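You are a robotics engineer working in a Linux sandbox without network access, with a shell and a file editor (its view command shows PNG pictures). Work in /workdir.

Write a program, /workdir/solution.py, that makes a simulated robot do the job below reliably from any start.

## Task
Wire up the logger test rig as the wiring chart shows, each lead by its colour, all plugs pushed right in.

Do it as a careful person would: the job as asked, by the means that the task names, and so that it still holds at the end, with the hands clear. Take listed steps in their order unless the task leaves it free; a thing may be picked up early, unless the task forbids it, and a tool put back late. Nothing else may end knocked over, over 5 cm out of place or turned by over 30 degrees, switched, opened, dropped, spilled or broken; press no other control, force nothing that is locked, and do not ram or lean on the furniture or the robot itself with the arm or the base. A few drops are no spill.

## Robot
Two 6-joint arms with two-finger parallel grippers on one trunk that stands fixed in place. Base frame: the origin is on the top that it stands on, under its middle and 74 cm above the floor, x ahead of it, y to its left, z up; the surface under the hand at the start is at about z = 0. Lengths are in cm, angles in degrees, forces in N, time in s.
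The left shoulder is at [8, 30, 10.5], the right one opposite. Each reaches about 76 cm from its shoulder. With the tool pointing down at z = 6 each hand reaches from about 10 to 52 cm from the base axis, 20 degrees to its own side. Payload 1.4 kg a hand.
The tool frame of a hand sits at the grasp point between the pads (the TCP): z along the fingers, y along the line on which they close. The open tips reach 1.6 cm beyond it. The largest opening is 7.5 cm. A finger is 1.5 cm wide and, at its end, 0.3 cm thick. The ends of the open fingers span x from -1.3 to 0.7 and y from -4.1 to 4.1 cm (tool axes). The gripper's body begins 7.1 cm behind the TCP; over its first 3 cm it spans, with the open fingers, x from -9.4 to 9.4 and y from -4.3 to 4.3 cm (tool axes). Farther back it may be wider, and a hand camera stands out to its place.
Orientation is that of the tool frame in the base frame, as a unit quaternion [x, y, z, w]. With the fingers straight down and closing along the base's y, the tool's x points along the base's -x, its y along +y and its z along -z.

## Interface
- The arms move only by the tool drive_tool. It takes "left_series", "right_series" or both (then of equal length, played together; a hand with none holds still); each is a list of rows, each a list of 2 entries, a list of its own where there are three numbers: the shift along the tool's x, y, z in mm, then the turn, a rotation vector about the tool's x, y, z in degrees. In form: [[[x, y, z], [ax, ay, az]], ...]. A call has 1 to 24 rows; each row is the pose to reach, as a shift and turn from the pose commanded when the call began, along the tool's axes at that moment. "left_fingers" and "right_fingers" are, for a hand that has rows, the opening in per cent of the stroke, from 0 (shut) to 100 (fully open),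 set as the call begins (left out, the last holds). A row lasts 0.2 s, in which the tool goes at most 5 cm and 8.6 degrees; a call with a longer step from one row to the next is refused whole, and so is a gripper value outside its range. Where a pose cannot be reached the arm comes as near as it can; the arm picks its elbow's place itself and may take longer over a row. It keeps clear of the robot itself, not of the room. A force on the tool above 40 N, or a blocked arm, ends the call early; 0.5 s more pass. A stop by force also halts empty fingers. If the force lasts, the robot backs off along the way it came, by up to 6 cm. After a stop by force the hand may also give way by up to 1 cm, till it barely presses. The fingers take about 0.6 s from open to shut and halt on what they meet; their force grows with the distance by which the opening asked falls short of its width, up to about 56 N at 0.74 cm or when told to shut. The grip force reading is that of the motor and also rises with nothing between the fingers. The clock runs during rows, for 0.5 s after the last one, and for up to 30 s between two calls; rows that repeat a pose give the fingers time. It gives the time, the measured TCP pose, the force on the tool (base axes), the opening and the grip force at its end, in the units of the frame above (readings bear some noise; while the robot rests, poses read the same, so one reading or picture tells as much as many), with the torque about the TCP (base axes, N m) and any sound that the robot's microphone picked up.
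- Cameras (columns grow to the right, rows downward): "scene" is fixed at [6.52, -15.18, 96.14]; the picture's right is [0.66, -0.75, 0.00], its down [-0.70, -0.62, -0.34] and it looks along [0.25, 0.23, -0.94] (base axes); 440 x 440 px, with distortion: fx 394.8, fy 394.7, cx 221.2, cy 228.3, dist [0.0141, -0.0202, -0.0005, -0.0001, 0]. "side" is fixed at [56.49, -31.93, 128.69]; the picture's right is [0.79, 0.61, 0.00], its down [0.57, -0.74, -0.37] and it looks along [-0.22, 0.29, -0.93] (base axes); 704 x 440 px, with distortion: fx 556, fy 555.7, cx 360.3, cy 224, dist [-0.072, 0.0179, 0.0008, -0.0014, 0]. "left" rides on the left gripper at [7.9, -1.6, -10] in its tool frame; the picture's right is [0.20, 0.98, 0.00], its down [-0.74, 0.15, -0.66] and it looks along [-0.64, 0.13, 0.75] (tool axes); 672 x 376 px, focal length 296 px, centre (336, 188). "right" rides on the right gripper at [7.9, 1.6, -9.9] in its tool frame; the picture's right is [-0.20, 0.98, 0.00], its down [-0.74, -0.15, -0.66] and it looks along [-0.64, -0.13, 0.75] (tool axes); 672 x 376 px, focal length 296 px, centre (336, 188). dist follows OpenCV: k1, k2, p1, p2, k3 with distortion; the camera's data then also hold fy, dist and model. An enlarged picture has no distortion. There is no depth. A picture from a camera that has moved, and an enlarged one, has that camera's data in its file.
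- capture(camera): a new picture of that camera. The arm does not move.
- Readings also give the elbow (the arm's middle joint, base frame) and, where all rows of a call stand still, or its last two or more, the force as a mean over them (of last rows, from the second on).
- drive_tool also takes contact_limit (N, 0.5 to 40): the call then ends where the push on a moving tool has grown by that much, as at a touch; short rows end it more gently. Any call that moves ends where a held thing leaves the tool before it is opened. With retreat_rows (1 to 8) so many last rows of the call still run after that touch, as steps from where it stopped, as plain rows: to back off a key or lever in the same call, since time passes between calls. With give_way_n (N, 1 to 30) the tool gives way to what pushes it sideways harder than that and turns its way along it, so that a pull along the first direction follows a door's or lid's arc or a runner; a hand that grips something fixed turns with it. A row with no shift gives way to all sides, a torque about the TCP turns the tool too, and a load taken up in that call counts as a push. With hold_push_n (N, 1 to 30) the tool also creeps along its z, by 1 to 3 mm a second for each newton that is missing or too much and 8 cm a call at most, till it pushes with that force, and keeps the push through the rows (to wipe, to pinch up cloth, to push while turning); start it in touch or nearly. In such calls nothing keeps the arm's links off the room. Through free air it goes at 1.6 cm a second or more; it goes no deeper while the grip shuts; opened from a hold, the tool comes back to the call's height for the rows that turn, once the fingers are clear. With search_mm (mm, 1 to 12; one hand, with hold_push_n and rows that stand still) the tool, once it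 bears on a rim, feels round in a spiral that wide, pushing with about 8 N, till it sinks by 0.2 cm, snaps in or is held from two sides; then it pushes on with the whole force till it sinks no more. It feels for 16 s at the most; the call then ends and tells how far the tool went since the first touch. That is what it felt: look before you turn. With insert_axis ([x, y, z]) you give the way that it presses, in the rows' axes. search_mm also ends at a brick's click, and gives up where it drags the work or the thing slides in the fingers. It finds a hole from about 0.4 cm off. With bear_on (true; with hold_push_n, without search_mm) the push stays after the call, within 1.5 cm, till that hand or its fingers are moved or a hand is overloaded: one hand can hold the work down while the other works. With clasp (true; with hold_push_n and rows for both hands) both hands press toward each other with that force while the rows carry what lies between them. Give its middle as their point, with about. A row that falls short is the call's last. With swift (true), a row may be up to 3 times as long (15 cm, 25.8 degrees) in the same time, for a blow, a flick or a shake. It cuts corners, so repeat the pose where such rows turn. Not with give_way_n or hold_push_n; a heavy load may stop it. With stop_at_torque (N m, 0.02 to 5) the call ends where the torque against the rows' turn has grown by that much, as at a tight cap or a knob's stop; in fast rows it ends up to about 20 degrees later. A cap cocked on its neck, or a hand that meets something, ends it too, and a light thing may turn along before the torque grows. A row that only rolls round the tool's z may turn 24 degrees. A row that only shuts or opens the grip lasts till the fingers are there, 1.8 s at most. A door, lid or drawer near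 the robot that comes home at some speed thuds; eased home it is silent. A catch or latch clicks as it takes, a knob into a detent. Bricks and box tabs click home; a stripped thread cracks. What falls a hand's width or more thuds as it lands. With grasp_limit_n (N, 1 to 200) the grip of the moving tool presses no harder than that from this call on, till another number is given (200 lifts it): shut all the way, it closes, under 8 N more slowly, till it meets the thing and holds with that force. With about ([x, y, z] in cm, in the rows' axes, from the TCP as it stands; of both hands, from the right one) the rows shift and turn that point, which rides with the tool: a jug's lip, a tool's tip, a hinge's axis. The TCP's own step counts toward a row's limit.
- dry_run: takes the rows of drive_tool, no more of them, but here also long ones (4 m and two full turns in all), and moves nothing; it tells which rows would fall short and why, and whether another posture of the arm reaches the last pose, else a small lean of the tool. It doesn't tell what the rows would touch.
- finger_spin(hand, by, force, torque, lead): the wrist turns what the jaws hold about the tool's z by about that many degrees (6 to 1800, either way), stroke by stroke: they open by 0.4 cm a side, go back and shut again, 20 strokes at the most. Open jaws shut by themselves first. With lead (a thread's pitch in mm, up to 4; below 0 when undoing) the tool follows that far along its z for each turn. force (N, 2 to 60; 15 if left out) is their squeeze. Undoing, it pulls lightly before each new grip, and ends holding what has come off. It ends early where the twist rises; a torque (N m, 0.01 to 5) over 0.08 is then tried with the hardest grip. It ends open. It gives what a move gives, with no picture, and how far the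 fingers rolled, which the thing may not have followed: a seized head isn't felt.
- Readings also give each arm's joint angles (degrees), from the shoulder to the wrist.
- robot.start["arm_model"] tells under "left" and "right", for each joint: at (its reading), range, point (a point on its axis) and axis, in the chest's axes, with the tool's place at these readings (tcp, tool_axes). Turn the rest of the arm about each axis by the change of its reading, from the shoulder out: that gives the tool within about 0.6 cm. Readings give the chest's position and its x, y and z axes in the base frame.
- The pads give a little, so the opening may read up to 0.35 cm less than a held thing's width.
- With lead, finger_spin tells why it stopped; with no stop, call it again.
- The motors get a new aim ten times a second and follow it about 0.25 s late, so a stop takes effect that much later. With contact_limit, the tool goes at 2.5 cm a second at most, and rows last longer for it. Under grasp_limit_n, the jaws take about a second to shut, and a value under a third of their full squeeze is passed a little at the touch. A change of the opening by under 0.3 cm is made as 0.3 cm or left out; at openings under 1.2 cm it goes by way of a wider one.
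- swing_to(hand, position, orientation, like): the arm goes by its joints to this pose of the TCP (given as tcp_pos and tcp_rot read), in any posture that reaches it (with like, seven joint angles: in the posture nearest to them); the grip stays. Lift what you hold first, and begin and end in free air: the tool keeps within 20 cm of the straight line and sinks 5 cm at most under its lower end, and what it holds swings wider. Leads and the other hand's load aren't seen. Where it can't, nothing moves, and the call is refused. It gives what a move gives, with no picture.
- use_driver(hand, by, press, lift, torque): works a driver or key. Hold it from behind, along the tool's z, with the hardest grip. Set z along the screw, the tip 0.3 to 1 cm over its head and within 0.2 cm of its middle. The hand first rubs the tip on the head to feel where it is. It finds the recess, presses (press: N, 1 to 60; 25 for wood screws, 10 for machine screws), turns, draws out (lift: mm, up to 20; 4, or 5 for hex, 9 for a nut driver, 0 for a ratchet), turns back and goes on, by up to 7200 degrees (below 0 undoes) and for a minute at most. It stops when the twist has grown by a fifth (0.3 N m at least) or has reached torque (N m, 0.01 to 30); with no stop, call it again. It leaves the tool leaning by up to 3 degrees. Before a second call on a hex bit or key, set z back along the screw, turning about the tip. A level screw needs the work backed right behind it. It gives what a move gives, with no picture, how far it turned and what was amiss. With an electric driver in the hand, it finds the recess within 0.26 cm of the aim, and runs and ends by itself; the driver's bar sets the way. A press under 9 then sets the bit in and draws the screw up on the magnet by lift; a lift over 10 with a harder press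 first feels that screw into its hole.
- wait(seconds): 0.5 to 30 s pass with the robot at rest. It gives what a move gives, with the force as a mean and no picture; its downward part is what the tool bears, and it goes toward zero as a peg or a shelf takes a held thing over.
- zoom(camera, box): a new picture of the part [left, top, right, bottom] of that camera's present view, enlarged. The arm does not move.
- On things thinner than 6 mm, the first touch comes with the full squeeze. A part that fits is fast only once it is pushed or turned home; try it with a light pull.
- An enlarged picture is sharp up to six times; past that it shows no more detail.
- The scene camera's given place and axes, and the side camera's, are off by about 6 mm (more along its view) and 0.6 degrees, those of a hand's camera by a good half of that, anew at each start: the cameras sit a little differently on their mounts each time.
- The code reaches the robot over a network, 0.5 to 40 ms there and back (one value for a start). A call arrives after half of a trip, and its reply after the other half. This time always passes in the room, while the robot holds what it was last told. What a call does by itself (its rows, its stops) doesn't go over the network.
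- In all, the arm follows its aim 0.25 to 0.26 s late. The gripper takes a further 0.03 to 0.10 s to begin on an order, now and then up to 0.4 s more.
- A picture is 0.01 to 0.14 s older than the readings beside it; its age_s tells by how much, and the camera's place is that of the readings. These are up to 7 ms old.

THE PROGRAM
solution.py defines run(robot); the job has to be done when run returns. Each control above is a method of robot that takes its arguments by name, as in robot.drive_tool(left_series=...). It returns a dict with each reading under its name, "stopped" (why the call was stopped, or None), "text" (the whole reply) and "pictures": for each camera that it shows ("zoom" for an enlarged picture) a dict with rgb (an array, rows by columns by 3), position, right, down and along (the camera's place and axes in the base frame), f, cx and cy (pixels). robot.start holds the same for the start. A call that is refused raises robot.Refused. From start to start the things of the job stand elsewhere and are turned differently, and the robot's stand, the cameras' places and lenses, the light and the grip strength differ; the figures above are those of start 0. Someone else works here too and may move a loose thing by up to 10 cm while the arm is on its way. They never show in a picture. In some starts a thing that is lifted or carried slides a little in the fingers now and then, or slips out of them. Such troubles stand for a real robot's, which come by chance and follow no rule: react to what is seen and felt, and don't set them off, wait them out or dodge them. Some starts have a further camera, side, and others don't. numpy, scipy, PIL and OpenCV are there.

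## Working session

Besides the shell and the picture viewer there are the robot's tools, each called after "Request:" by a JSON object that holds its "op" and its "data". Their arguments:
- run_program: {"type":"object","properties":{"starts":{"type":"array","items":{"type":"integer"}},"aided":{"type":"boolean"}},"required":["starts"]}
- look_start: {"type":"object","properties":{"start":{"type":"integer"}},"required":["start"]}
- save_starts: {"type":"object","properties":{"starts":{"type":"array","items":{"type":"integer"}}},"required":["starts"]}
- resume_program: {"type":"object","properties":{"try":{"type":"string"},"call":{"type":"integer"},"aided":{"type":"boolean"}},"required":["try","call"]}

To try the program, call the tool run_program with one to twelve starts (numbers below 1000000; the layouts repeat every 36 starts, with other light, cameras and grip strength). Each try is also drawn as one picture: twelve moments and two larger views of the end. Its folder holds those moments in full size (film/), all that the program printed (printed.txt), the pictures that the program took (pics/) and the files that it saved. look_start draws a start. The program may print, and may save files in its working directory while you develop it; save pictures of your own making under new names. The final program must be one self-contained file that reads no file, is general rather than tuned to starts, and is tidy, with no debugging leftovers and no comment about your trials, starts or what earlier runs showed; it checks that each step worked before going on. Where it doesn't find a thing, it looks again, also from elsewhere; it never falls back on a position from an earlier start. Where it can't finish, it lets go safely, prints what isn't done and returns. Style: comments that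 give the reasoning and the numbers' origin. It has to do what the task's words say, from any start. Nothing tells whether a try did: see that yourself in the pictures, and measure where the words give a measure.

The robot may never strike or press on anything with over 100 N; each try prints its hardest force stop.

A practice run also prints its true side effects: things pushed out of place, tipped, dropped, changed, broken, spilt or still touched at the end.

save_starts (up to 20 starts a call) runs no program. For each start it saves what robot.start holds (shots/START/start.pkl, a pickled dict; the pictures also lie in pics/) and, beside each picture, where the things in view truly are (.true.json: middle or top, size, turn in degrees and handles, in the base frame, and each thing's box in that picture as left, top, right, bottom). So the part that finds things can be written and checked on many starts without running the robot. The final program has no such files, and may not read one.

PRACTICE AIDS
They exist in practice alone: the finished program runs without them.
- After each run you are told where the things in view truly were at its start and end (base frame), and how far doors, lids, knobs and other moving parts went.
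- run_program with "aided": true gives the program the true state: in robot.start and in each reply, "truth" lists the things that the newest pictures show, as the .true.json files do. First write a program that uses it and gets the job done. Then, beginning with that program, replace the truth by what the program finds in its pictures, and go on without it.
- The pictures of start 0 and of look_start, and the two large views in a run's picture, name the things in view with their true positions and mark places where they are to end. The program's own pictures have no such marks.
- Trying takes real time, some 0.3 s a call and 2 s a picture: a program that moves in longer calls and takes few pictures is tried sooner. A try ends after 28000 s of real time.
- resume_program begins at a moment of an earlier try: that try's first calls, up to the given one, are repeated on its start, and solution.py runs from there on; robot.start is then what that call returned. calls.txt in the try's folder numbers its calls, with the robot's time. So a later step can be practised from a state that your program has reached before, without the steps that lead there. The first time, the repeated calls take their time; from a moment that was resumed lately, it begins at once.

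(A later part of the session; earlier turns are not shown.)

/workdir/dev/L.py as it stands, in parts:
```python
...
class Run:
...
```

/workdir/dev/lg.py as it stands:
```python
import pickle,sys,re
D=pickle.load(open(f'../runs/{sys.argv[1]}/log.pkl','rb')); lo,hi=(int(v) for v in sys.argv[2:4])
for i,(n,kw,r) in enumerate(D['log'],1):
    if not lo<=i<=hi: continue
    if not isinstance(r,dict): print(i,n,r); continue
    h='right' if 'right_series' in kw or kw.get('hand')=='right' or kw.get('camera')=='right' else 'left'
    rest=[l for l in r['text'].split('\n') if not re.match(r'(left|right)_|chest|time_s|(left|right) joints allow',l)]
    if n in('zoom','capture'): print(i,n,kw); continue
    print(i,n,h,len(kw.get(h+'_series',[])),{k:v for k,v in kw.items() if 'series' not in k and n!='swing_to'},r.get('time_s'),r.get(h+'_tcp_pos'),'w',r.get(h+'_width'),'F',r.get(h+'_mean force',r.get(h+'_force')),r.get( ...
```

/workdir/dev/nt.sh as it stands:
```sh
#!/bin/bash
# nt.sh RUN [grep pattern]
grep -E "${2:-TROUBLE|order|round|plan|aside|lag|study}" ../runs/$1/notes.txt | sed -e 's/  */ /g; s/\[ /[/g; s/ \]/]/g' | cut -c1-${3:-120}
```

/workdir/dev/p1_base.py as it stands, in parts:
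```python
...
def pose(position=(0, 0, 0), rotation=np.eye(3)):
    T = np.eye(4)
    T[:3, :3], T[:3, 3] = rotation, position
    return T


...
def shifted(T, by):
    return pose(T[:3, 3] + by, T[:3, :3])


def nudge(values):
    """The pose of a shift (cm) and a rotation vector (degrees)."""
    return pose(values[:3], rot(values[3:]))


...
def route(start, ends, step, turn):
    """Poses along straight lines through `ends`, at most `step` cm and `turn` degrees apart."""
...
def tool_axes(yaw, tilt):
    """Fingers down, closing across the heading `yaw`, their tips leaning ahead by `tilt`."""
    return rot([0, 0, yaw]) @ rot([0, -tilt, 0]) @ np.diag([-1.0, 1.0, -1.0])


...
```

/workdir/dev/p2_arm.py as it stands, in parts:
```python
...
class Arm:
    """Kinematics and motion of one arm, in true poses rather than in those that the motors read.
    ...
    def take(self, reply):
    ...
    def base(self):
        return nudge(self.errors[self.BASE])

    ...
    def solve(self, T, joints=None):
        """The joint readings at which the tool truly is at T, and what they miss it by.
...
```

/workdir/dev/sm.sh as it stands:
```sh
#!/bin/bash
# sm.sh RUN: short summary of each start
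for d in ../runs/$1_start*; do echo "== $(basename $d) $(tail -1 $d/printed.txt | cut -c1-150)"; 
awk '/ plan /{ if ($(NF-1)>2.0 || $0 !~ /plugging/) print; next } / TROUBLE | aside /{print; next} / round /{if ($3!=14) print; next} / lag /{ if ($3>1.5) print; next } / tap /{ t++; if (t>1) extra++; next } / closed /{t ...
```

Request:
{"op": "run_program", "data": {"starts": [79,89,94,96,99,104,88,90,103,95,82,83], "aided": true}}

```text
start 79: the program ran to its end; ended at 1331 s after 1311 calls; force stops 1, the hardest at 53 N; side effects: none; picture: runs/034_start79/film.png
truly, at the start (base frame, cm): red patch lead middle [22.3, 29.3, 0.3]; red patch plug middle [32.6, 28.2, 0.6], turned -104.0 degrees; red patch plug middle [31.6, 24.5, 0.6], turned -107.0 degrees; black patch lead middle [30.2, 11.2, 0.3]; black patch plug middle [40.8, 11.4, 0.6], turned -99.0 degrees; black patch plug middle [40.0, 7.4, 0.6], turned -104.0 degrees; blue patch lead middle [20.2, 34.3, 0.4]; blue patch plug middle [30.5, 36.2, 0.6], turned -89.0 degrees; blue patch plug middle [30.6, 32.3, 0.6], turned -94.0 degrees; yellow patch lead middle [29.4, 15.2, 0.3]; yellow patch plug middle [38.7, 19.6, 0.6], turned -77.0 degrees; yellow patch plug middle [40.1, 15.8, 0.6], turned -81.0 degrees; green patch lead middle [21.7, -8.6, 0.3]; green patch plug middle [32.1, -7.1, 0.6], turned -93.0 degrees; green patch plug middle [31.9, -11.1, 0.6], turned -93.0 degrees; orange patch lead middle [30.5, 0.4, 0.3]
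truly, at the end (base frame, cm): red patch lead middle [36.7, 30.7, 2.0]; red patch plug middle [44.7, 40.7, 4.6], turned -89.0 degrees; red patch plug middle [44.9, 22.3, 4.6], turned -89.0 degrees; black patch lead middle [41.1, 23.1, 4.7]; black patch plug middle [44.9, 18.9, 4.6], turned -90.0 degrees; black patch plug middle [44.7, 37.1, 4.6], turned -85.0 degrees; blue patch lead middle [36.0, 24.3, 2.5]; blue patch plug middle [44.8, 31.5, 4.6], turned -89.0 degrees; blue patch plug middle [45.0, 15.5, 4.6], turned -90.0 degrees; yellow patch lead middle [40.1, 19.4, 3.3]; yellow patch plug middle [44.9, 28.1, 4.6], turned 91.0 degrees; yellow patch plug middle [45.1, 12.1, 4.6], turned 90.0 degrees; green patch lead middle [36.2, 0.7, 2.5]; green patch plug middle [45.1, 8.7, 4.6], turned -90.0 degrees; green patch plug middle [45.3, -7.3, 4.6], turned -89.0 degrees; orange patch lead middle [40.9, 7.7, 4.4]
All 14 plugs are right in.

start 89: the program ran to its end; ended at 949 s after 934 calls; force stops 0; side effects: none; picture: runs/034_start89/film.png
truly, at the start (base frame, cm): red patch lead middle [19.0, 18.0, 0.3]; red patch plug middle [28.7, 22.8, 0.6], turned -71.0 degrees; red patch plug middle [29.0, 19.3, 0.6], turned -73.0 degrees; black patch lead middle [20.9, 1.3, 0.3]; black patch plug middle [29.9, 6.8, 0.6], turned -65.0 degrees; black patch plug middle [30.6, 4.1, 0.6], turned -63.0 degrees; blue patch lead middle [34.8, 34.9, 0.3]; blue patch plug middle [45.1, 36.9, 0.6], turned -90.0 degrees; blue patch plug middle [45.1, 32.9, 0.6], turned -90.0 degrees; yellow patch lead middle [23.9, 13.4, 0.4]; yellow patch plug middle [34.1, 15.4, 0.6], turned -90.0 degrees; yellow patch plug middle [34.1, 11.4, 0.6], turned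 -90.0 degrees; green patch lead middle [23.9, -28.6, 0.3]; green patch plug middle [32.4, -22.4, 0.6], turned -65.0 degrees; green patch plug middle [34.1, -26.1, 0.6], turned -65.0 degrees; orange patch lead middle [23.8, -3.4, 0.3]
truly, at the end (base frame, cm): red patch lead middle [30.7, 15.0, 3.1]; red patch plug middle [38.4, 26.8, 4.6], turned -88.0 degrees; red patch plug middle [38.9, 8.4, 4.6], turned -88.0 degrees; black patch lead middle [33.4, 9.9, 4.0]; black patch plug middle [38.5, 23.4, 4.6], turned -87.0 degrees; black patch plug middle [39.1, 5.0, 4.6], turned -88.0 degrees; blue patch lead middle [30.5, 9.6, 3.9]; blue patch plug middle [39.2, 1.6, 4.6], turned -89.0 degrees; blue patch plug middle [38.7, 17.6, 4.6], turned -88.0 degrees; yellow patch lead middle [30.6, 8.0, 2.8]; yellow patch plug middle [38.8, 14.2, 4.6], turned -88.0 degrees; yellow patch plug middle [39.2, -1.7, 4.6], turned -89.0 degrees; green patch lead middle [30.3, -14.5, 2.9]; green patch plug middle [39.3, -5.2, 4.6], turned -88.0 degrees; green patch plug middle [39.8, -21.2, 4.6], turned -88.0 degrees; orange patch lead middle [34.1, -7.5, 4.0]
All 14 plugs are right in.

start 94: the program ran to its end; ended at 1238 s after 1253 calls; force stops 0; side effects: none; picture: runs/034_start94/film.png
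truly, at the start (base frame, cm): red patch lead middle [28.7, 22.7, 0.3]; red patch plug middle [39.3, 23.6, 0.6], turned -103.0 degrees; red patch plug middle [38.4, 19.7, 0.6], turned -103.0 degrees; black patch lead middle [26.1, 5.5, 0.3]; black patch plug middle [36.4, 7.8, 0.6], turned -88.0 degrees; black patch plug middle [36.5, 3.8, 0.6], turned -88.0 degrees; blue patch lead middle [22.5, 27.5, 0.3]; blue patch plug middle [32.9, 29.4, 0.6], turned -91.0 degrees; blue patch plug middle [32.8, 25.4, 0.6], turned -91.0 degrees; yellow patch lead middle [28.4, 13.6, 0.3]; yellow patch plug middle [38.6, 16.2, 0.6], turned -87.0 degrees; yellow patch plug middle [38.8, 12.2, 0.6], turned -87.0 degrees; green patch lead middle [25.9, -22.4, 0.3]; green patch plug middle [35.3, -17.7, 0.6], turned -74.0 degrees; green patch plug middle [36.3, -21.5, 0.6], turned -74.0 degrees; orange patch lead middle [25.3, -5.0, 0.3]
truly, at the end (base frame, cm): red patch lead middle [35.8, 21.7, 2.6]; red patch plug middle [42.6, 33.6, 4.6], turned -88.0 degrees; red patch plug middle [43.3, 15.2, 4.6], turned -88.0 degrees; black patch lead middle [35.1, 18.4, 2.9]; black patch plug middle [42.8, 30.2, 4.6], turned -88.0 degrees; black patch plug middle [43.4, 11.8, 4.6], turned -88.0 degrees; blue patch lead middle [34.1, 16.0, 2.2]; blue patch plug middle [43.0, 24.4, 4.6], turned -88.0 degrees; blue patch plug middle [43.6, 8.4, 4.6], turned -88.0 degrees; yellow patch lead middle [36.2, 13.1, 2.6]; yellow patch plug middle [43.7, 5.1, 4.6], turned -89.0 degrees; yellow patch plug middle [43.1, 21.0, 4.6], turned -88.0 degrees; green patch lead middle [35.9, -6.7, 3.6]; green patch plug middle [44.5, -14.3, 4.6], turned -88.0 degrees; green patch plug middle [43.9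, 1.6, 4.6], turned -88.0 degrees; orange patch lead middle [34.4, -7.1, 2.4]
All 14 plugs are right in.

start 96: the program ran to its end; ended at 876 s after 871 calls; force stops 0; side effects: none; picture: runs/034_start96/film.png
truly, at the start (base frame, cm): red patch lead middle [18.8, 15.2, 0.3]; red patch plug middle [28.7, 18.6, 0.6], turned -82.0 degrees; red patch plug middle [29.2, 14.6, 0.6], turned -82.0 degrees; black patch lead middle [25.3, -2.8, 0.3]; black patch plug middle [35.1, 0.8, 0.6], turned -81.0 degrees; black patch plug middle [35.8, -3.1, 0.6], turned -81.0 degrees; blue patch lead middle [20.2, 31.4, 0.3]; blue patch plug middle [30.7, 30.7, 0.6], turned -105.0 degrees; blue patch plug middle [29.7, 26.8, 0.6], turned -105.0 degrees; yellow patch lead middle [25.0, 7.4, 0.3]; yellow patch plug middle [35.3, 9.2, 0.6], turned -91.0 degrees; yellow patch plug middle [35.2, 5.2, 0.6], turned -91.0 degrees; green patch lead middle [24.5, -27.0, 0.3]; green patch plug middle [34.0, -22.5, 0.6], turned -76.0 degrees; green patch plug middle [35.0, -26.4, 0.6], turned -76.0 degrees; orange patch lead middle [23.8, -9.1, 0.3]
truly, at the end (base frame, cm): red patch lead middle [31.1, 17.0, 2.6]; red patch plug middle [39.6, 25.5, 4.6], turned -89.0 degrees; red patch plug middle [39.7, 7.1, 4.6], turned -90.0 degrees; black patch lead middle [32.8, 12.6, 3.6]; black patch plug middle [39.6, 22.1, 4.6], turned -89.0 degrees; black patch plug middle [39.7, 3.7, 4.6], turned -91.0 degrees; blue patch lead middle [31.2, 8.7, 3.2]; blue patch plug middle [39.7, 0.3, 4.6], turned -90.0 degrees; blue patch plug middle [39.6, 16.3, 4.6], turned -89.0 degrees; yellow patch lead middle [30.5, 4.9, 2.2]; yellow patch plug middle [39.7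, 12.9, 4.6], turned -90.0 degrees; yellow patch plug middle [39.7, -3.1, 4.6], turned -90.0 degrees; green patch lead middle [30.4, -15.1, 2.9]; green patch plug middle [39.8, -6.5, 4.6], turned -89.0 degrees; green patch plug middle [39.8, -22.5, 4.6], turned -90.0 degrees; orange patch lead middle [29.9, -14.7, 2.5]
All 14 plugs are right in.

start 99: the program ran to its end; ended at 921 s after 874 calls; force stops 0; side effects: none; picture: runs/034_start99/film.png
truly, at the start (base frame, cm): red patch lead middle [20.6, 18.7, 0.3]; red patch plug middle [31.1, 19.8, 0.6], turned -95.0 degrees; red patch plug middle [30.7, 15.8, 0.6], turned -95.0 degrees; black patch lead middle [23.0, 3.1, 0.3]; black patch plug middle [33.5, 2.5, 0.6], turned -104.0 degrees; black patch plug middle [32.6, -1.4, 0.6], turned -104.0 degrees; blue patch lead middle [22.3, 30.0, 0.3]; blue patch plug middle [32.7, 31.2, 0.6], turned -95.0 degrees; blue patch plug middle [32.4, 27.2, 0.6], turned -95.0 degrees; yellow patch lead middle [22.6, 9.5, 0.3]; yellow patch plug middle [32.8, 11.7, 0.6], turned -89.0 degrees; yellow patch plug middle [32.9, 7.7, 0.6], turned -89.0 degrees; green patch lead middle [21.0, -29.2, 0.3]; green patch plug middle [30.2, -24.1, 0.6], turned -72.0 degrees; green patch plug middle [31.4, -28.0, 0.6], turned -72.0 degrees; orange patch lead middle [22.1, -4.1, 0.3]
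truly, at the end (base frame, cm): red patch lead middle [29.0, 13.5, 2.5]; red patch plug middle [37.6, 22.4, 4.6], turned -89.0 degrees; red patch plug middle [38.0, 4.0, 4.6], turned -89.0 degrees; black patch lead middle [30.5, 9.5, 2.9]; black patch plug middle [38.0, 0.6, 4.6], turned -89.0 degrees; black patch plug middle [37.7, 19.0, 4.6], turned -88.0 degrees; blue patch lead middle [29.8, 5.2, 3.2]; blue patch plug middle [38.1, -2.8, 4.6], turned -89.0 degrees; blue patch plug middle [37.8, 13.2, 4.6], turned -89.0 degrees; yellow patch lead middle [28.8, 2.8, 2.6]; yellow patch plug middle [37.9, 9.8, 4.6], turned -89.0 degrees; yellow patch plug middle [38.2, -6.2, 4.6], turned -89.0 degrees; green patch lead middle [30.2, -19.7, 3.2]; green patch plug middle [38.2, -9.6, 4.6], turned -89.0 degrees; green patch plug middle [38.5, -25.6, 4.6], turned -89.0 degrees; orange patch lead middle [30.1, -19.5, 3.3]
All 14 plugs are right in.

start 104: the program ran to its end; ended at 1120 s after 1119 calls; force stops 0; side effects: none; picture: runs/034_start104/film.png
truly, at the start (base frame, cm): red patch lead middle [19.0, 34.8, 0.3]; red patch plug middle [29.4, 34.8, 0.6], turned -101.0 degrees; red patch plug middle [28.7, 30.9, 0.6], turned -101.0 degrees; black patch lead middle [21.1, 11.9, 0.3]; black patch plug middle [30.3, 17.0, 0.6], turned -72.0 degrees; black patch plug middle [31.5, 13.2, 0.6], turned -74.0 degrees; blue patch lead middle [32.0, 45.6, 0.3]; blue patch plug middle [41.8, 49.5, 0.6], turned -79.0 degrees; blue patch plug middle [42.5, 45.5, 0.6], turned -79.0 degrees; yellow patch lead middle [21.1, 23.7, 0.3]; yellow patch plug middle [31.3, 26.0, 0.6], turned -88.0 degrees; yellow patch plug middle [31.5, 22.0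, 0.6], turned -88.0 degrees; green patch lead middle [23.8, -18.1, 0.3]; green patch plug middle [32.6, -12.4, 0.6], turned -68.0 degrees; green patch plug middle [34.1, -16.1, 0.6], turned -68.0 degrees; orange patch lead middle [22.7, 7.1, 0.3]
truly, at the end (base frame, cm): red patch lead middle [28.7, 28.3, 2.5]; red patch plug middle [37.6, 37.5, 4.6], turned -90.0 degrees; red patch plug middle [37.6, 19.2, 4.6], turned -90.0 degrees; black patch lead middle [33.0, 20.6, 3.9]; black patch plug middle [37.6, 15.7, 4.6], turned -90.0 degrees; black patch plug middle [37.6, 34.1, 4.6], turned -88.0 degrees; blue patch lead middle [29.4, 20.4, 3.4]; blue patch plug middle [37.6, 12.4, 4.6], turned -90.0 degrees; blue patch plug middle [37.6, 28.3, 4.6], turned -90.0 degrees; yellow patch lead middle [28.3, 16.8, 2.5]; yellow patch plug middle [37.6, 24.9, 4.6], turned -89.0 degrees; yellow patch plug middle [37.6, 9.0, 4.6], turned -90.0 degrees; green patch lead middle [28.3, -3.4, 2.8]; green patch plug middle [37.7, 5.5, 4.6], turned -90.0 degrees; green patch plug middle [37.7, -10.5, 4.6], turned -90.0 degrees; orange patch lead middle [32.7, 3.4, 4.0]
All 14 plugs are right in.

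start 88: the program ran to its end; ended at 871 s after 851 calls; force stops 0; side effects: none; picture: runs/034_start88/film.png
truly, at the start (base frame, cm): red patch lead middle [21.9, 16.6, 0.3]; red patch plug middle [32.0, 19.2, 0.6], turned -87.0 degrees; red patch plug middle [32.2, 15.2, 0.6], turned -87.0 degrees; black patch lead middle [22.2, -1.8, 0.3]; black patch plug middle [32.4, 0.7, 0.6], turned -87.0 degrees; black patch plug middle [32.6, -3.3, 0.6], turned -87.0 degrees; blue patch lead middle [23.5, 28.2, 0.3]; blue patch plug middle [34.0, 29.5, 0.6], turned -94.0 degrees; blue patch plug middle [33.6, 25.5, 0.6], turned -94.0 degrees; yellow patch lead middle [20.3, 5.8, 0.3]; yellow patch plug middle [29.8, 10.3, 0.6], turned -76.0 degrees; yellow patch plug middle [30.8, 6.4, 0.6], turned -76.0 degrees; green patch lead middle [21.0, -27.7, 0.3]; green patch plug middle [30.7, -23.6, 0.6], turned -78.0 degrees; green patch plug middle [31.5, -27.5, 0.6], turned -78.0 degrees; orange patch lead middle [18.5, -10.3, 0.3]
truly, at the end (base frame, cm): red patch lead middle [28.6, 16.9, 2.6]; red patch plug middle [37.3, 27.2, 4.6], turned -89.0 degrees; red patch plug middle [37.4, 8.8, 4.6], turned -89.0 degrees; black patch lead middle [28.4, 14.7, 2.7]; black patch plug middle [37.4, 23.8, 4.6], turned -89.0 degrees; black patch plug middle [37.5, 5.4, 4.6], turned -90.0 degrees; blue patch lead middle [29.6, 10.2, 2.7]; blue patch plug middle [37.5, 2.0, 4.6], turned -90.0 degrees; blue patch plug middle [37.4, 18.0, 4.6], turned -89.0 degrees; yellow patch lead middle [28.2, 6.2, 2.4]; yellow patch plug middle [37.4, 14.6, 4.6], turned -89.0 degrees; yellow patch plug middle [37.5, -1.4, 4.6], turned -90.0 degrees; green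 patch lead middle [28.6, -13.1, 3.0]; green patch plug middle [37.6, -20.8, 4.6], turned -90.0 degrees; green patch plug middle [37.5, -4.8, 4.6], turned -89.0 degrees; orange patch lead middle [27.7, -11.8, 3.0]
All 14 plugs are right in.

start 90: the program ran to its end; ended at 879 s after 864 calls; force stops 0; side effects: none; picture: runs/034_start90/film.png
truly, at the start (base frame, cm): red patch lead middle [20.3, 20.5, 0.3]; red patch plug middle [30.7, 19.1, 0.6], turned -109.0 degrees; red patch plug middle [29.4, 15.3, 0.6], turned -109.0 degrees; black patch lead middle [20.3, -1.4, 0.3]; black patch plug middle [30.3, 1.9, 0.6], turned -82.0 degrees; black patch plug middle [30.8, -2.0, 0.6], turned -82.0 degrees; blue patch lead middle [23.8, 27.2, 0.3]; blue patch plug middle [34.2, 28.7, 0.6], turned -92.0 degrees; blue patch plug middle [34.0, 24.7, 0.6], turned -92.0 degrees; yellow patch lead middle [21.4, 9.2, 0.3]; yellow patch plug middle [31.7, 11.4, 0.6], turned -89.0 degrees; yellow patch plug middle [31.7, 7.4, 0.6], turned -89.0 degrees; green patch lead middle [20.5, -21.3, 0.4]; green patch plug middle [30.5, -25.5, 0.6], turned -120.0 degrees; green patch plug middle [28.0, -28.0, 0.6], turned -118.0 degrees; orange patch lead middle [18.7, -11.6, 0.3]
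truly, at the end (base frame, cm): red patch lead middle [29.4, 17.8, 2.4]; red patch plug middle [37.8, 27.5, 4.6], turned -87.0 degrees; red patch plug middle [38.5, 9.1, 4.6], turned -88.0 degrees; black patch lead middle [31.2, 13.7, 3.4]; black patch plug middle [38.7, 5.7, 4.6], turned -88.0 degrees; black patch plug middle [37.9, 24.1, 4.6], turned -87.0 degrees; blue patch lead middle [31.2, 10.7, 2.6]; blue patch plug middle [38.8, 2.4, 4.6], turned -88.0 degrees; blue patch plug middle [38.2, 18.3, 4.6], turned -88.0 degrees; yellow patch lead middle [32.3, 9.7, 3.7]; yellow patch plug middle [38.3, 14.9, 4.6], turned -88.0 degrees; yellow patch plug middle [38.9, -1.0, 4.6], turned -89.0 degrees; green patch lead middle [31.9, -12.3, 3.5]; green patch plug middle [39.7, -20.4, 4.6], turned 92.0 degrees; green patch plug middle [39.0, -4.5, 4.6], turned 93.0 degrees; orange patch lead middle [29.9, -10.9, 2.4]
All 14 plugs are right in.

start 103: the program ran to its end; ended at 941 s after 922 calls; force stops 1, the hardest at 40 N; side effects: none; picture: runs/034_start103/film.png
truly, at the start (base frame, cm): red patch lead middle [25.9, 32.2, 0.3]; red patch plug middle [36.3, 34.0, 0.6], turned -91.0 degrees; red patch plug middle [36.2, 30.0, 0.6], turned -91.0 degrees; black patch lead middle [23.2, 13.7, 0.3]; black patch plug middle [33.7, 15.9, 0.6], turned -83.0 degrees; black patch plug middle [33.4, 12.5, 0.6], turned -90.0 degrees; blue patch lead middle [23.3, 40.1, 0.3]; blue patch plug middle [33.3, 43.5, 0.6], turned -83.0 degrees; blue patch plug middle [33.8, 39.5, 0.6], turned -83.0 degrees; yellow patch lead middle [25.5, 22.3, 0.3]; yellow patch plug middle [35.3, 26.1, 0.6], turned -80.0 degrees; yellow patch plug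 middle [36.0, 22.2, 0.6], turned -80.0 degrees; green patch lead middle [26.2, -13.6, 0.3]; green patch plug middle [35.1, -8.1, 0.6], turned -69.0 degrees; green patch plug middle [36.6, -11.8, 0.6], turned -69.0 degrees; orange patch lead middle [20.3, 7.6, 0.3]
truly, at the end (base frame, cm): red patch lead middle [31.4, 34.0, 2.4]; red patch plug middle [40.2, 42.6, 4.6], turned -90.0 degrees; red patch plug middle [40.0, 24.2, 4.6], turned -91.0 degrees; black patch lead middle [33.1, 29.6, 3.2]; black patch plug middle [40.0, 20.8, 4.6], turned -91.0 degrees; black patch plug middle [40.2, 39.2, 4.6], turned -90.0 degrees; blue patch lead middle [32.0, 28.1, 2.5]; blue patch plug middle [40.1, 33.4, 4.6], turned -91.0 degrees; blue patch plug middle [40.0, 17.4, 4.6], turned -91.0 degrees; yellow patch lead middle [33.0, 24.9, 3.0]; yellow patch plug middle [40.1, 30.0, 4.6], turned -90.0 degrees; yellow patch plug middle [39.9, 14.0, 4.6], turned -92.0 degrees; green patch lead middle [32.4, 2.3, 3.8]; green patch plug middle [39.7, -5.4, 4.6], turned -91.0 degrees; green patch plug middle [39.9, 10.6, 4.6], turned -90.0 degrees; orange patch lead middle [30.1, 3.8, 2.4]
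All 14 plugs are right in.

start 95: the program ran to its end; ended at 929 s after 885 calls; force stops 0; side effects: none; picture: runs/034_start95/film.png
truly, at the start (base frame, cm): red patch lead middle [28.3, 33.6, 0.3]; red patch plug middle [38.7, 34.5, 0.6], turned -96.0 degrees; red patch plug middle [38.3, 30.5, 0.6], turned -96.0 degrees; black patch lead middle [28.5, 14.7, 0.4]; black patch plug middle [39.2, 16.1, 0.6], turned -88.0 degrees; black patch plug middle [38.4, 12.7, 0.6], turned -90.0 degrees; blue patch lead middle [34.3, 41.9, 0.3]; blue patch plug middle [43.9, 46.3, 0.6], turned -77.0 degrees; blue patch plug middle [44.8, 42.4, 0.6], turned -77.0 degrees; yellow patch lead middle [28.7, 17.8, 0.3]; yellow patch plug middle [36.4, 24.9, 0.6], turned -60.0 degrees; yellow patch plug middle [38.5, 21.5, 0.6], turned -56.0 degrees; green patch lead middle [28.7, -13.9, 0.3]; green patch plug middle [38.3, -9.5, 0.6], turned -77.0 degrees; green patch plug middle [39.3, -13.4, 0.6], turned -77.0 degrees; orange patch lead middle [28.6, 7.5, 0.3]
truly, at the end (base frame, cm): red patch lead middle [34.0, 27.0, 2.5]; red patch plug middle [43.0, 36.2, 4.6], turned -90.0 degrees; red patch plug middle [42.8, 17.8, 4.6], turned -91.0 degrees; black patch lead middle [38.3, 25.2, 3.4]; black patch plug middle [42.8, 14.4, 4.6], turned 89.0 degrees; black patch plug middle [42.9, 32.7, 4.6], turned 90.0 degrees; blue patch lead middle [34.6, 19.2, 3.4]; blue patch plug middle [42.8, 11.0, 4.6], turned -91.0 degrees; blue patch plug middle [42.9, 27.0, 4.6], turned -90.0 degrees; yellow patch lead middle [33.6, 15.6, 2.3]; yellow patch plug middle [42.9, 23.6, 4.6], turned -90.0 degrees; yellow patch plug middle [42.7, 7.6, 4.6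], turned -91.0 degrees; green patch lead middle [33.6, -4.7, 2.6]; green patch plug middle [42.7, 4.1, 4.6], turned -90.0 degrees; green patch plug middle [42.6, -11.8, 4.6], turned -90.0 degrees; orange patch lead middle [33.5, -2.6, 2.8]
All 14 plugs are right in.

start 82: the program ran to its end; ended at 1084 s after 1077 calls; force stops 0; side effects: none; picture: runs/034_start82/film.png
truly, at the start (base frame, cm): red patch lead middle [27.0, 22.2, 0.3]; red patch plug middle [37.4, 23.2, 0.6], turned -95.0 degrees; red patch plug middle [37.0, 19.2, 0.6], turned -95.0 degrees; black patch lead middle [25.1, 3.7, 0.3]; black patch plug middle [34.8, 7.8, 0.6], turned -78.0 degrees; black patch plug middle [35.6, 3.9, 0.6], turned -78.0 degrees; blue patch lead middle [28.4, 34.9, 0.3]; blue patch plug middle [38.6, 37.3, 0.6], turned -88.0 degrees; blue patch plug middle [38.8, 33.3, 0.6], turned -88.0 degrees; yellow patch lead middle [28.9, 13.4, 0.3]; yellow patch plug middle [39.1, 15.4, 0.6], turned -90.0 degrees; yellow patch plug middle [39.1, 11.4, 0.6], turned -90.0 degrees; green patch lead middle [27.1, -17.7, 0.3]; green patch plug middle [37.6, -19.2, 0.6], turned -109.0 degrees; green patch plug middle [36.2, -23.0, 0.6], turned -109.0 degrees; orange patch lead middle [24.8, -1.2, 0.6]
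truly, at the end (base frame, cm): red patch lead middle [34.7, 18.2, 2.5]; red patch plug middle [43.9, 27.2, 4.6], turned -92.0 degrees; red patch plug middle [43.3, 8.8, 4.6], turned -92.0 degrees; black patch lead middle [35.0, 13.6, 2.5]; black patch plug middle [43.8, 23.8, 4.6], turned -92.0 degrees; black patch plug middle [43.2, 5.4, 4.6], turned -92.0 degrees; blue patch lead middle [35.2, 10.3, 3.3]; blue patch plug middle [43.1, 2.0, 4.6], turned -92.0 degrees; blue patch plug middle [43.6, 18.0, 4.6], turned -92.0 degrees; yellow patch lead middle [34.8, 8.1, 2.6]; yellow patch plug middle [43.5, 14.6, 4.6], turned -92.0 degrees; yellow patch plug middle [43.0, -1.4, 4.6], turned -92.0 degrees; green patch lead middle [33.6, -13.6, 2.8]; green patch plug middle [42.9, -4.8, 4.6], turned -92.0 degrees; green patch plug middle [42.4, -20.8, 4.6], turned -92.0 degrees; orange patch lead middle [33.1, -13.0, 3.1]
All 14 plugs are right in.

start 83: the program ran to its end; ended at 859 s after 867 calls; force stops 0; side effects: none; picture: runs/034_start83/film.png
truly, at the start (base frame, cm): red patch lead middle [29.3, 13.9, 0.3]; red patch plug middle [39.1, 17.8, 0.6], turned -79.0 degrees; red patch plug middle [39.8, 13.8, 0.6], turned -79.0 degrees; black patch lead middle [24.1, 1.5, 0.3]; black patch plug middle [34.4, 0.7, 0.6], turned -100.0 degrees; black patch plug middle [33.7, -2.8, 0.6], turned -109.0 degrees; blue patch lead middle [25.4, 22.0, 0.3]; blue patch plug middle [35.1, 26.1, 0.6], turned -78.0 degrees; blue patch plug middle [35.9, 22.1, 0.6], turned -78.0 degrees; yellow patch lead middle [21.9, 8.6, 0.3]; yellow patch plug middle [33.3, 8.9, 0.6], turned -93.0 degrees; yellow patch plug middle [30.6, 6.0, 0.6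], turned -87.0 degrees; green patch lead middle [27.4, -32.3, 0.3]; green patch plug middle [36.6, -27.2, 0.6], turned -73.0 degrees; green patch plug middle [37.8, -31.1, 0.6], turned -73.0 degrees; orange patch lead middle [28.9, -8.6, 0.4]
truly, at the end (base frame, cm): red patch lead middle [36.2, 18.6, 2.8]; red patch plug middle [44.7, 29.6, 4.6], turned -90.0 degrees; red patch plug middle [44.5, 11.2, 4.6], turned -90.0 degrees; black patch lead middle [36.3, 16.9, 4.0]; black patch plug middle [44.5, 7.8, 4.6], turned -91.0 degrees; black patch plug middle [44.7, 26.2, 4.6], turned -90.0 degrees; blue patch lead middle [35.6, 13.8, 2.8]; blue patch plug middle [44.6, 20.4, 4.6], turned -90.0 degrees; blue patch plug middle [44.5, 4.4, 4.6], turned -91.0 degrees; yellow patch lead middle [35.8, 7.8, 2.6]; yellow patch plug middle [44.6, 17.0, 4.6], turned -90.0 degrees; yellow patch plug middle [44.4, 1.0, 4.6], turned -91.0 degrees; green patch lead middle [35.5, -11.1, 3.5]; green patch plug middle [44.2, -18.4, 4.6], turned -90.0 degrees; green patch plug middle [44.4, -2.4, 4.6], turned -90.0 degrees; orange patch lead middle [34.5, -10.3, 2.4]
All 14 plugs are right in.
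```

```bash
cd /workdir/dev; ./sm.sh 034 40 | grep -v -E " aside | lag |plan .*plugging"; grep -c high ../runs/034_*/notes.txt | grep -v ":0"; grep -H "force on" ../runs/034_*/notes.txt | cut -c1-140
```

```text
== 034_start103 All 14 plugs are right in.
722 plan SENSOR SCL left cable [20. 6.2 0. 12. 2.05] 0 cost 1.90 2.40
800 plan SUPPLY GND left cable [35. 4. 0. 24. 2.05] 2 cost 2.34 4.68
809 TROUBLE black the fingers did not close on the plug alone
extra taps 2 snaps 14
== 034_start104 All 14 plugs are right in.
676 TROUBLE black the plug is not seen clearly in the fingers
694 plan SUPPLY GND right cable [20. 6.2 0. -24. 1.4] 18 cost 3.94 2.62
707 TROUBLE black the fingers did not close on the plug alone
725 plan SUPPLY GND left cable [35. 6.2 0. 12. 1.4] 4 cost 4.39 6.10
729 TROUBLE black the plug has moved
746 plan SUPPLY GND left cable [20. 5. 0. -12. 1.4] 18 cost 6.21 5.21
794 TROUBLE black the fingers did not close on the plug alone
811 TROUBLE black the plug was not where it had been seen
1007 inspect LOGGER GND 1.22 0.77 0.99
1010 inspect LOGGER GND 1.23 0.76 0.98
1013 inspect LOGGER GND 1.20 0.79 0.98
1022 inspect LOGGER SCL 1.24 0.80 0.93
1044 round 13
1048 inspect LOGGER GND 1.21 0.76 0.98
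1051 inspect LOGGER GND 1.20 0.75 0.98
1054 inspect LOGGER GND 1.22 0.78 0.96
1096 inspect LOGGER SCL 1.24 0.79 1.00
extra taps 2 snaps 14
== 034_start79 All 14 plugs are right in.
334 TROUBLE yellow the fingers did not close on the plug alone
351 plan LOGGER SCL left cable [35. 4. 0. 24. 1.4] -2 cost 3.64 6.86
630 plan SUPPLY GND left cable [35. 4. 0. 12. 1.4] 0 cost 3.11 4.18
761 TROUBLE black a lead has caught
1015 TROUBLE white stopped in row 9 (left hand): the force on the tool passed its limit at 53 N (the readings 
1034 inspect SUPPLY GND 1.24 0.74 0.96
1040 inspect SUPPLY GND 1.23 0.91 0.93
1049 inspect LOGGER PWR 1.22 0.82 1.00
1052 inspect LOGGER PWR 1.23 0.80 1.00
1055 inspect LOGGER PWR 1.24 0.93 1.00
1058 inspect LOGGER GND 1.22 0.77 0.98
1061 inspect LOGGER GND 1.24 0.78 0.98
1073 inspect LOGGER TX 1.22 0.81 1.00
1091 inspect LOGGER PPS 1.21 0.84 0.98
1107 inspect RECEIVER PPS 1.21 0.75 0.95
1107 round 13
1114 inspect SUPPLY GND 1.22 0.72 0.96
1123 inspect SUPPLY GND 1.23 0.74 0.96
1126 inspect SUPPLY GND 1.21 0.73 0.96
1141 inspect LOGGER PWR 1.24 0.82 1.00
1144 inspect LOGGER PWR 1.21 0.82 1.00
1147 inspect LOGGER PWR 1.21 0.94 1.00
1153 inspect LOGGER GND 1.24 0.78 0.98
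1156 inspect LOGGER GND 1.24 0.88 0.96
1187 inspect RECEIVER RX 1.23 0.78 1.00
1193 inspect RECEIVER RX 1.24 0.80 1.00
1199 inspect RECEIVER PPS 1.23 0.72 0.97
1202 inspect RECEIVER PPS 1.22 0.74 0.96
1202 round 13
1209 inspect LOGGER PWR 1.24 0.82 1.00
== 034_start82 All 14 plugs are right in.
659 TROUBLE red something holds the hand off
704 TROUBLE red a lead has caught
723 plan LOGGER PWR left body [20. 1.2 0. 14. 2.6] 0 cost 1.74 3.19
761 TROUBLE red something holds the hand off
955 inspect SUPPLY GND 1.18 0.77 0.99
958 inspect SUPPLY GND 1.20 0.75 0.98
961 inspect SUPPLY GND 1.17 0.84 0.99
983 inspect LOGGER TX 1.22 0.77 1.00
1004 round 13
1008 inspect SUPPLY GND 1.18 0.78 0.99
1011 inspect SUPPLY GND 1.12 0.76 0.98
1014 inspect SUPPLY GND 1.14 0.88 0.98
1024 push (9, 18, 21, 21, 17, 8) [1.54 0.16 0.16] 
extra taps 1 snaps 14
== 034_start83 All 14 plugs are right in.
extra taps 1 snaps 14
== 034_start88 All 14 plugs are right in.
832 inspect LOGGER RX 1.23 0.79 1.00
extra taps 2 snaps 14
== 034_start89 All 14 plugs are right in.
388 plan SUPPLY GND right cable [35. 5. 0. 0. 2.05] 0 cost 1.70 2.62
641 plan SENSOR SCL left cable [35. 6.2 0. -12. 2.05] 0 cost 1.90 3.12
extra taps 2 snaps 14
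== 034_start90 All 14 plugs are right in.
836 inspect LOGGER SCL 1.24 0.83 1.00
842 inspect LOGGER TX 1.23 0.83 1.00
848 inspect LOGGER RX 1.23 0.76 1.00
extra taps 2 snaps 14
== 034_start94 All 14 plugs are right in.
370 plan RECEIVER TX right cable [35. 6.2 0. 12. 2.05] 0 cost 1.96 2.74
418 TROUBLE yellow a lead has caught
540 plan SENSOR SCL left cable [35. 4. 0. -12. 2.05] 0 cost 1.90 2.78
570 plan LOGGER GND left body [20. 1.2 0. 28. 2.05] 0 cost 1.95 2.58
763 plan LOGGER SCL left cable [20. 6.2 0. -12. 1.4] 0 cost 3.25 4.66
779 TROUBLE yellow a lead has caught
797 plan LOGGER SCL left cable [20. 6.2 0. 24. 1.4] 0 cost 3.37 7.26
839 TROUBLE yellow the fingers did not close on the plug alone
856 plan LOGGER SCL left cable [20. 6.2 22. -12. 2.8] -4 cost 2.87 4.65
869 TROUBLE yellow a lead has caught
887 plan LOGGER SCL left cable [35. 5. 0. 12. 1.4] -6 cost 4.96 5.76
917 plan LOGGER SCL left cable [35. 4. 0. 0. 1.4] -4 cost 3.59 5.90
1079 inspect LOGGER GND 1.24 0.70 0.97
1082 inspect LOGGER GND 1.24 0.79 0.96
1116 round 13
1176 inspect SUPPLY PWR 1.24 0.79 1.00
1200 inspect LOGGER PWR 1.23 0.81 1.00
1203 inspect LOGGER PWR 1.24 0.81 1.00
1209 inspect LOGGER GND 1.23 0.71 0.98
1215 inspect LOGGER GND 1.24 0.79 0.98
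1234 inspect LOGGER RX 1.22 0.79 1.00
extra taps 0 snaps 14
== 034_start95 All 14 plugs are right in.
494 TROUBLE black the plug is not seen clearly in the fingers
extra taps 1 snaps 14
== 034_start96 All 14 plugs are right in.
836 inspect LOGGER GND 1.24 0.73 0.97
846 inspect LOGGER SCL 1.22 0.81 1.00
extra taps 0 snaps 14
== 034_start99 All 14 plugs are right in.
259 plan LOGGER PPS right cable [35. 4. 0. 24. 1.4] 0 cost 2.48 5.02
extra taps 0 snaps 14
../runs/034_start79/notes.txt:1
../runs/034_start82/notes.txt:1
../runs/034_start103/notes.txt:809 closed 1.72 the force on the too [ 0.1  -0.05 -0.02] 0
../runs/034_start79/notes.txt:1015 TROUBLE white stopped in row 9 (left hand): the force on the tool passed its limit at 53 N (the readings 
```

```bash
cd /workdir/dev; ./nt.sh 034_start82 "SUPPLY GND|push \(9, 1[358]" 110 | tail -14; ./nt.sh 034_start104 "inspect LOGGER GND|push" 110 | awk '$1>400 && ($2=="inspect" || $1>1040)' | head -20; awk '$1>985 && $1<1030' ../runs/034_start79/notes.txt | sed -e 's/  */ /g' | cut -c1-120; python3 lg.py 034_start79 1009 1017 j | cut -c1-220
```

```text
465 tap SUPPLY GND [0.32 -0.02 0.15] 0
468 push (9, 13, 16, 16, 12, 8) [1.46 0.23 0.24] snap 
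475 inspect SUPPLY GND 1.32 0.78 0.98
955 inspect SUPPLY GND 1.18 0.77 0.99
958 inspect SUPPLY GND 1.20 0.75 0.98
961 inspect SUPPLY GND 1.17 0.84 0.99
1008 inspect SUPPLY GND 1.18 0.78 0.99
1011 inspect SUPPLY GND 1.12 0.76 0.98
1014 inspect SUPPLY GND 1.14 0.88 0.98
1022 push (9, 13, 16, 16, 12, 8) [1.54 0.19 0.17] 
1023 push (9, 15, 18, 18, 14, 8) [1.53 0.13 0.16] 
1024 push (9, 18, 21, 21, 17, 8) [1.54 0.16 0.16] 
1030 inspect SUPPLY GND 1.33 0.79 0.99
1036 inspect SUPPLY GND 1.33 0.80 0.98
415 inspect LOGGER GND 1.32 0.74 0.98
1007 inspect LOGGER GND 1.22 0.77 0.99
1010 inspect LOGGER GND 1.23 0.76 0.98
1013 inspect LOGGER GND 1.20 0.79 0.98
1048 inspect LOGGER GND 1.21 0.76 0.98
1051 inspect LOGGER GND 1.20 0.75 0.98
1054 inspect LOGGER GND 1.22 0.78 0.96
1059 push (9, 11, 14, 14, 10, 8) [1.48 0.09 0.06] 
1060 push (9, 13, 16, 16, 12, 8) [1.49 0.09 0.08] 
1061 push (6, 3, 1, 0) [1.29 -0.02 -0.02] 
1066 inspect LOGGER GND 1.29 0.76 0.98
1084 inspect LOGGER GND 1.28 0.75 0.98
986 closed 1.14 [ 0.14 -0.09 0.06] 0
986 way True 0.08 [-0.28 1.46 0. ] [-0.11 0.58 1. ]
992 grip 0.92 [ 0.02 -0.08 -0.03 7.04 -32.72 0.06]
992 room 0.33 0
1003 grip 0.86 [-0.01 -0.01 -0.01 -0.87 -0.11 -0.26]
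1008 tap RECEIVER PPS [0.32 0.01 0.11] [-0.03 -0.24 0.02 -0. -0.08 -0.11]
1009 in 0.92 [0.07 0.14]
1010 push (9, 11, 14, 14, 10, 8) [1.55 0.09 0.16] snap 
1011 push (11, 14, 14, 10, 8) [1.54 0.09 0.2 ] 
1012 push (6, 3, 1, 0) [1.32 0.02 0.12] 
1015 TROUBLE white stopped in row 9 (left hand): the force on the tool passed its limit at 53 N (the readings are from a
1021 inspect RECEIVER PPS 1.25 0.68 0.96
1024 inspect RECEIVER PPS 1.26 0.74 0.96
1027 inspect RECEIVER PPS 1.30 0.75 0.96
1009 drive_tool left 3 {} 1098.0 [44.13, -10.7, 6.63] w 1.08 F [-8.0, 1.7, -2.5] [52.0, 55.5, 0.0, 39.2, 61.9, 118.7, 51.1]  
1010 drive_tool left 6 {} 1099.7 [44.74, -10.65, 6.64] w 1.08 F [-4.7, -1.8, -1.1] [51.5, 56.9, 0.0, 36.7, 62.5, 118.6, 50.5]  ['heard: snap']
1011 drive_tool left 5 {} 1101.2 [44.72, -10.68, 6.67] w 1.08 F [-4.3, -2.4, -0.7] [51.5, 56.4, 0.0, 37.6, 61.9, 118.6, 50.5]  
1012 drive_tool left 4 {} 1102.6 [44.3, -10.94, 6.62] w 1.08 F [1.7, -2.1, 0.0] [51.9, 56.7, 0.0, 37.0, 62.6, 118.3, 50.3]  
1013 drive_tool left 3 {'left_fingers': 30.66666666666667, 'grasp_limit_n': 200} 1103.9 [44.25, -10.96, 7.08] w 2.28 F [-1.03, 1.61, -0.73] [52.0, 57.2, 0.0, 35.0, 64.1, 118.3, 50.5]  
1014 drive_tool left 7 {} 1105.8 [41.34, -11.17, 10.86] w 2.28 F [0.0, 1.2, -0.1] [54.7, 54.9, 0.0, 30.3, 72.6, 119.2, 53.3]  
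1015 drive_tool left 24 {} 1108.4 [39.22, -8.06, 2.28] w 2.25 F [0.1, -1.2, 5.5] [56.0, 51.4, 0.0, 55.7, 60.7, 123.5, 53.0] stopped in row 9 (left hand): the force on the tool passed its limit at 53 N (the readings are f
1016 drive_tool left 3 {'left_fingers': 30.66666666666667, 'grasp_limit_n': 200} 1109.5 [39.2, -7.95, 2.33] w 2.34 F [-2.06, 2.16, 3.04] [55.8, 51.4, 0.0, 55.5, 61.2, 123.1, 53.2]  ['stops so far: 1, the hardest at 53 N'
1017 drive_tool left 7 {} 1111.5 [36.6, -8.55, 5.37] w 2.34 F [-0.5, 1.3, -0.1] [58.3, 51.2, 0.0, 48.4, 71.8, 122.3, 56.9]  ['stops so far: 1, the hardest at 53 N']
```

```bash
cd /workdir/dev; cat > t_sink.py <<'E'
from L import *
R=Run('034_start79'); log=R.D['log']
d=[v for k,v in sorted(R.D['views'].items()) if v['hand']=='left' and k<1015][-1]; a=Arm(R.rb,'left',set()); a.errors=d['errors']; a.take(log[1013][2]); a.meant=a.joints
rows=log[1014][1]['left_series']
for r in rows[:12]: print(np.round((a.read@nudge(np.r_[np.array(r[0])/10,r[1]]))[:3,3],1),end='')
print(); print(a.limits.T)
T=a.tool; tgt=a.base@pose([27,36,17],tool_axes(0,10)); ends=[shifted(T,[0,0,12.5-T[2,3]])]
j=a.joints
for P in route(a.goal,ends+[tgt],3,6)[:6]:
    j,m=a.solve(P,j); print(P[:3,3],j,'%.2f'%m)
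E
python3 t_sink.py; grep -B12 "^986" ../runs/034_start79/notes.txt | sed -e 's/  */ /g' | cut -c1-130
```

```text
[ 41.5 -10.7  11.8][40.5 -9.3  7.7][39.5 -7.8  3.6][38.5 -6.4 -0.5][37.4 -4.9 -4.6][36.4 -3.4 -8.7][ 35.4  -2.  -12.8][ 34.4  -0.5 -16.9][ 33.4   0.9 -21. ][ 32.4   2.4 -25.1][ 31.4   3.8 -29.2][ 31.8   4.4 -29.2]
[[-146.8  -86.8    3.2  -86.8    3.2 -116.8]
 [ 171.8  116.8  173.8   86.8  176.8  116.8]]
[ -5.01 -23.05  12.5 ] [ 54.63  63.54   8.09  85.84 119.18  53.18] 0.50
[ -5.85 -20.28  12.77] [ 53.39 116.8    3.2   86.8  118.29  54.12] 46.92
[ -6.68 -17.5   13.03] [ 51.88 116.8    3.2   86.8  117.09  52.86] 46.41
[ -7.52 -14.73  13.3 ] [ 50.11 116.8    3.2   86.8  115.54  51.39] 46.05
[ -8.35 -11.95  13.57] [ 48.15 116.8    3.2   86.8  113.93  49.73] 45.82
[-9.19 -9.18 13.84] [ 45.97 116.8    3.2   86.8  112.31  47.82] 45.70
952 tap RECEIVER RX [0.31 0.03 0.06] 0
953 in 0.93 [0.06 0.15]
954 push (9, 11, 14, 14, 10, 8) [1.22 0.09 0.14] 
955 push (9, 13, 16, 16, 12, 8) [1.53 0.08 0.18] snap 
956 push (11, 14, 14, 10, 8) [1.54 0.11 0.2 ] 
957 push (6, 3, 1, 0) [1.32 0.01 0.12] 
963 inspect RECEIVER RX 1.33 0.85 1.00
966 find white [(1.5, [-6.8, -17.4]), (0.75, [-3.1, -51.6]), (0.75, [-2.9, -46.4])]
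979 study white [ -7.03 -16.2 0.61] -79.14 0.01 0.82 1.00
979 way True 0.00 [0. 0. 0.] [-0.11 0.58 1. ]
979 plan RECEIVER PPS left plugging [35. 1.8 0. 8. 2.6] 0 cost 0.10 0.23
983 perch 0.92 0.99 [ 0.13 0.13 0.02 -0.05 0.23 0.55]
986 closed 1.14 [ 0.14 -0.09 0.06] 0
986 way True 0.08 [-0.28 1.46 0. ] [-0.11 0.58 1. ]
```

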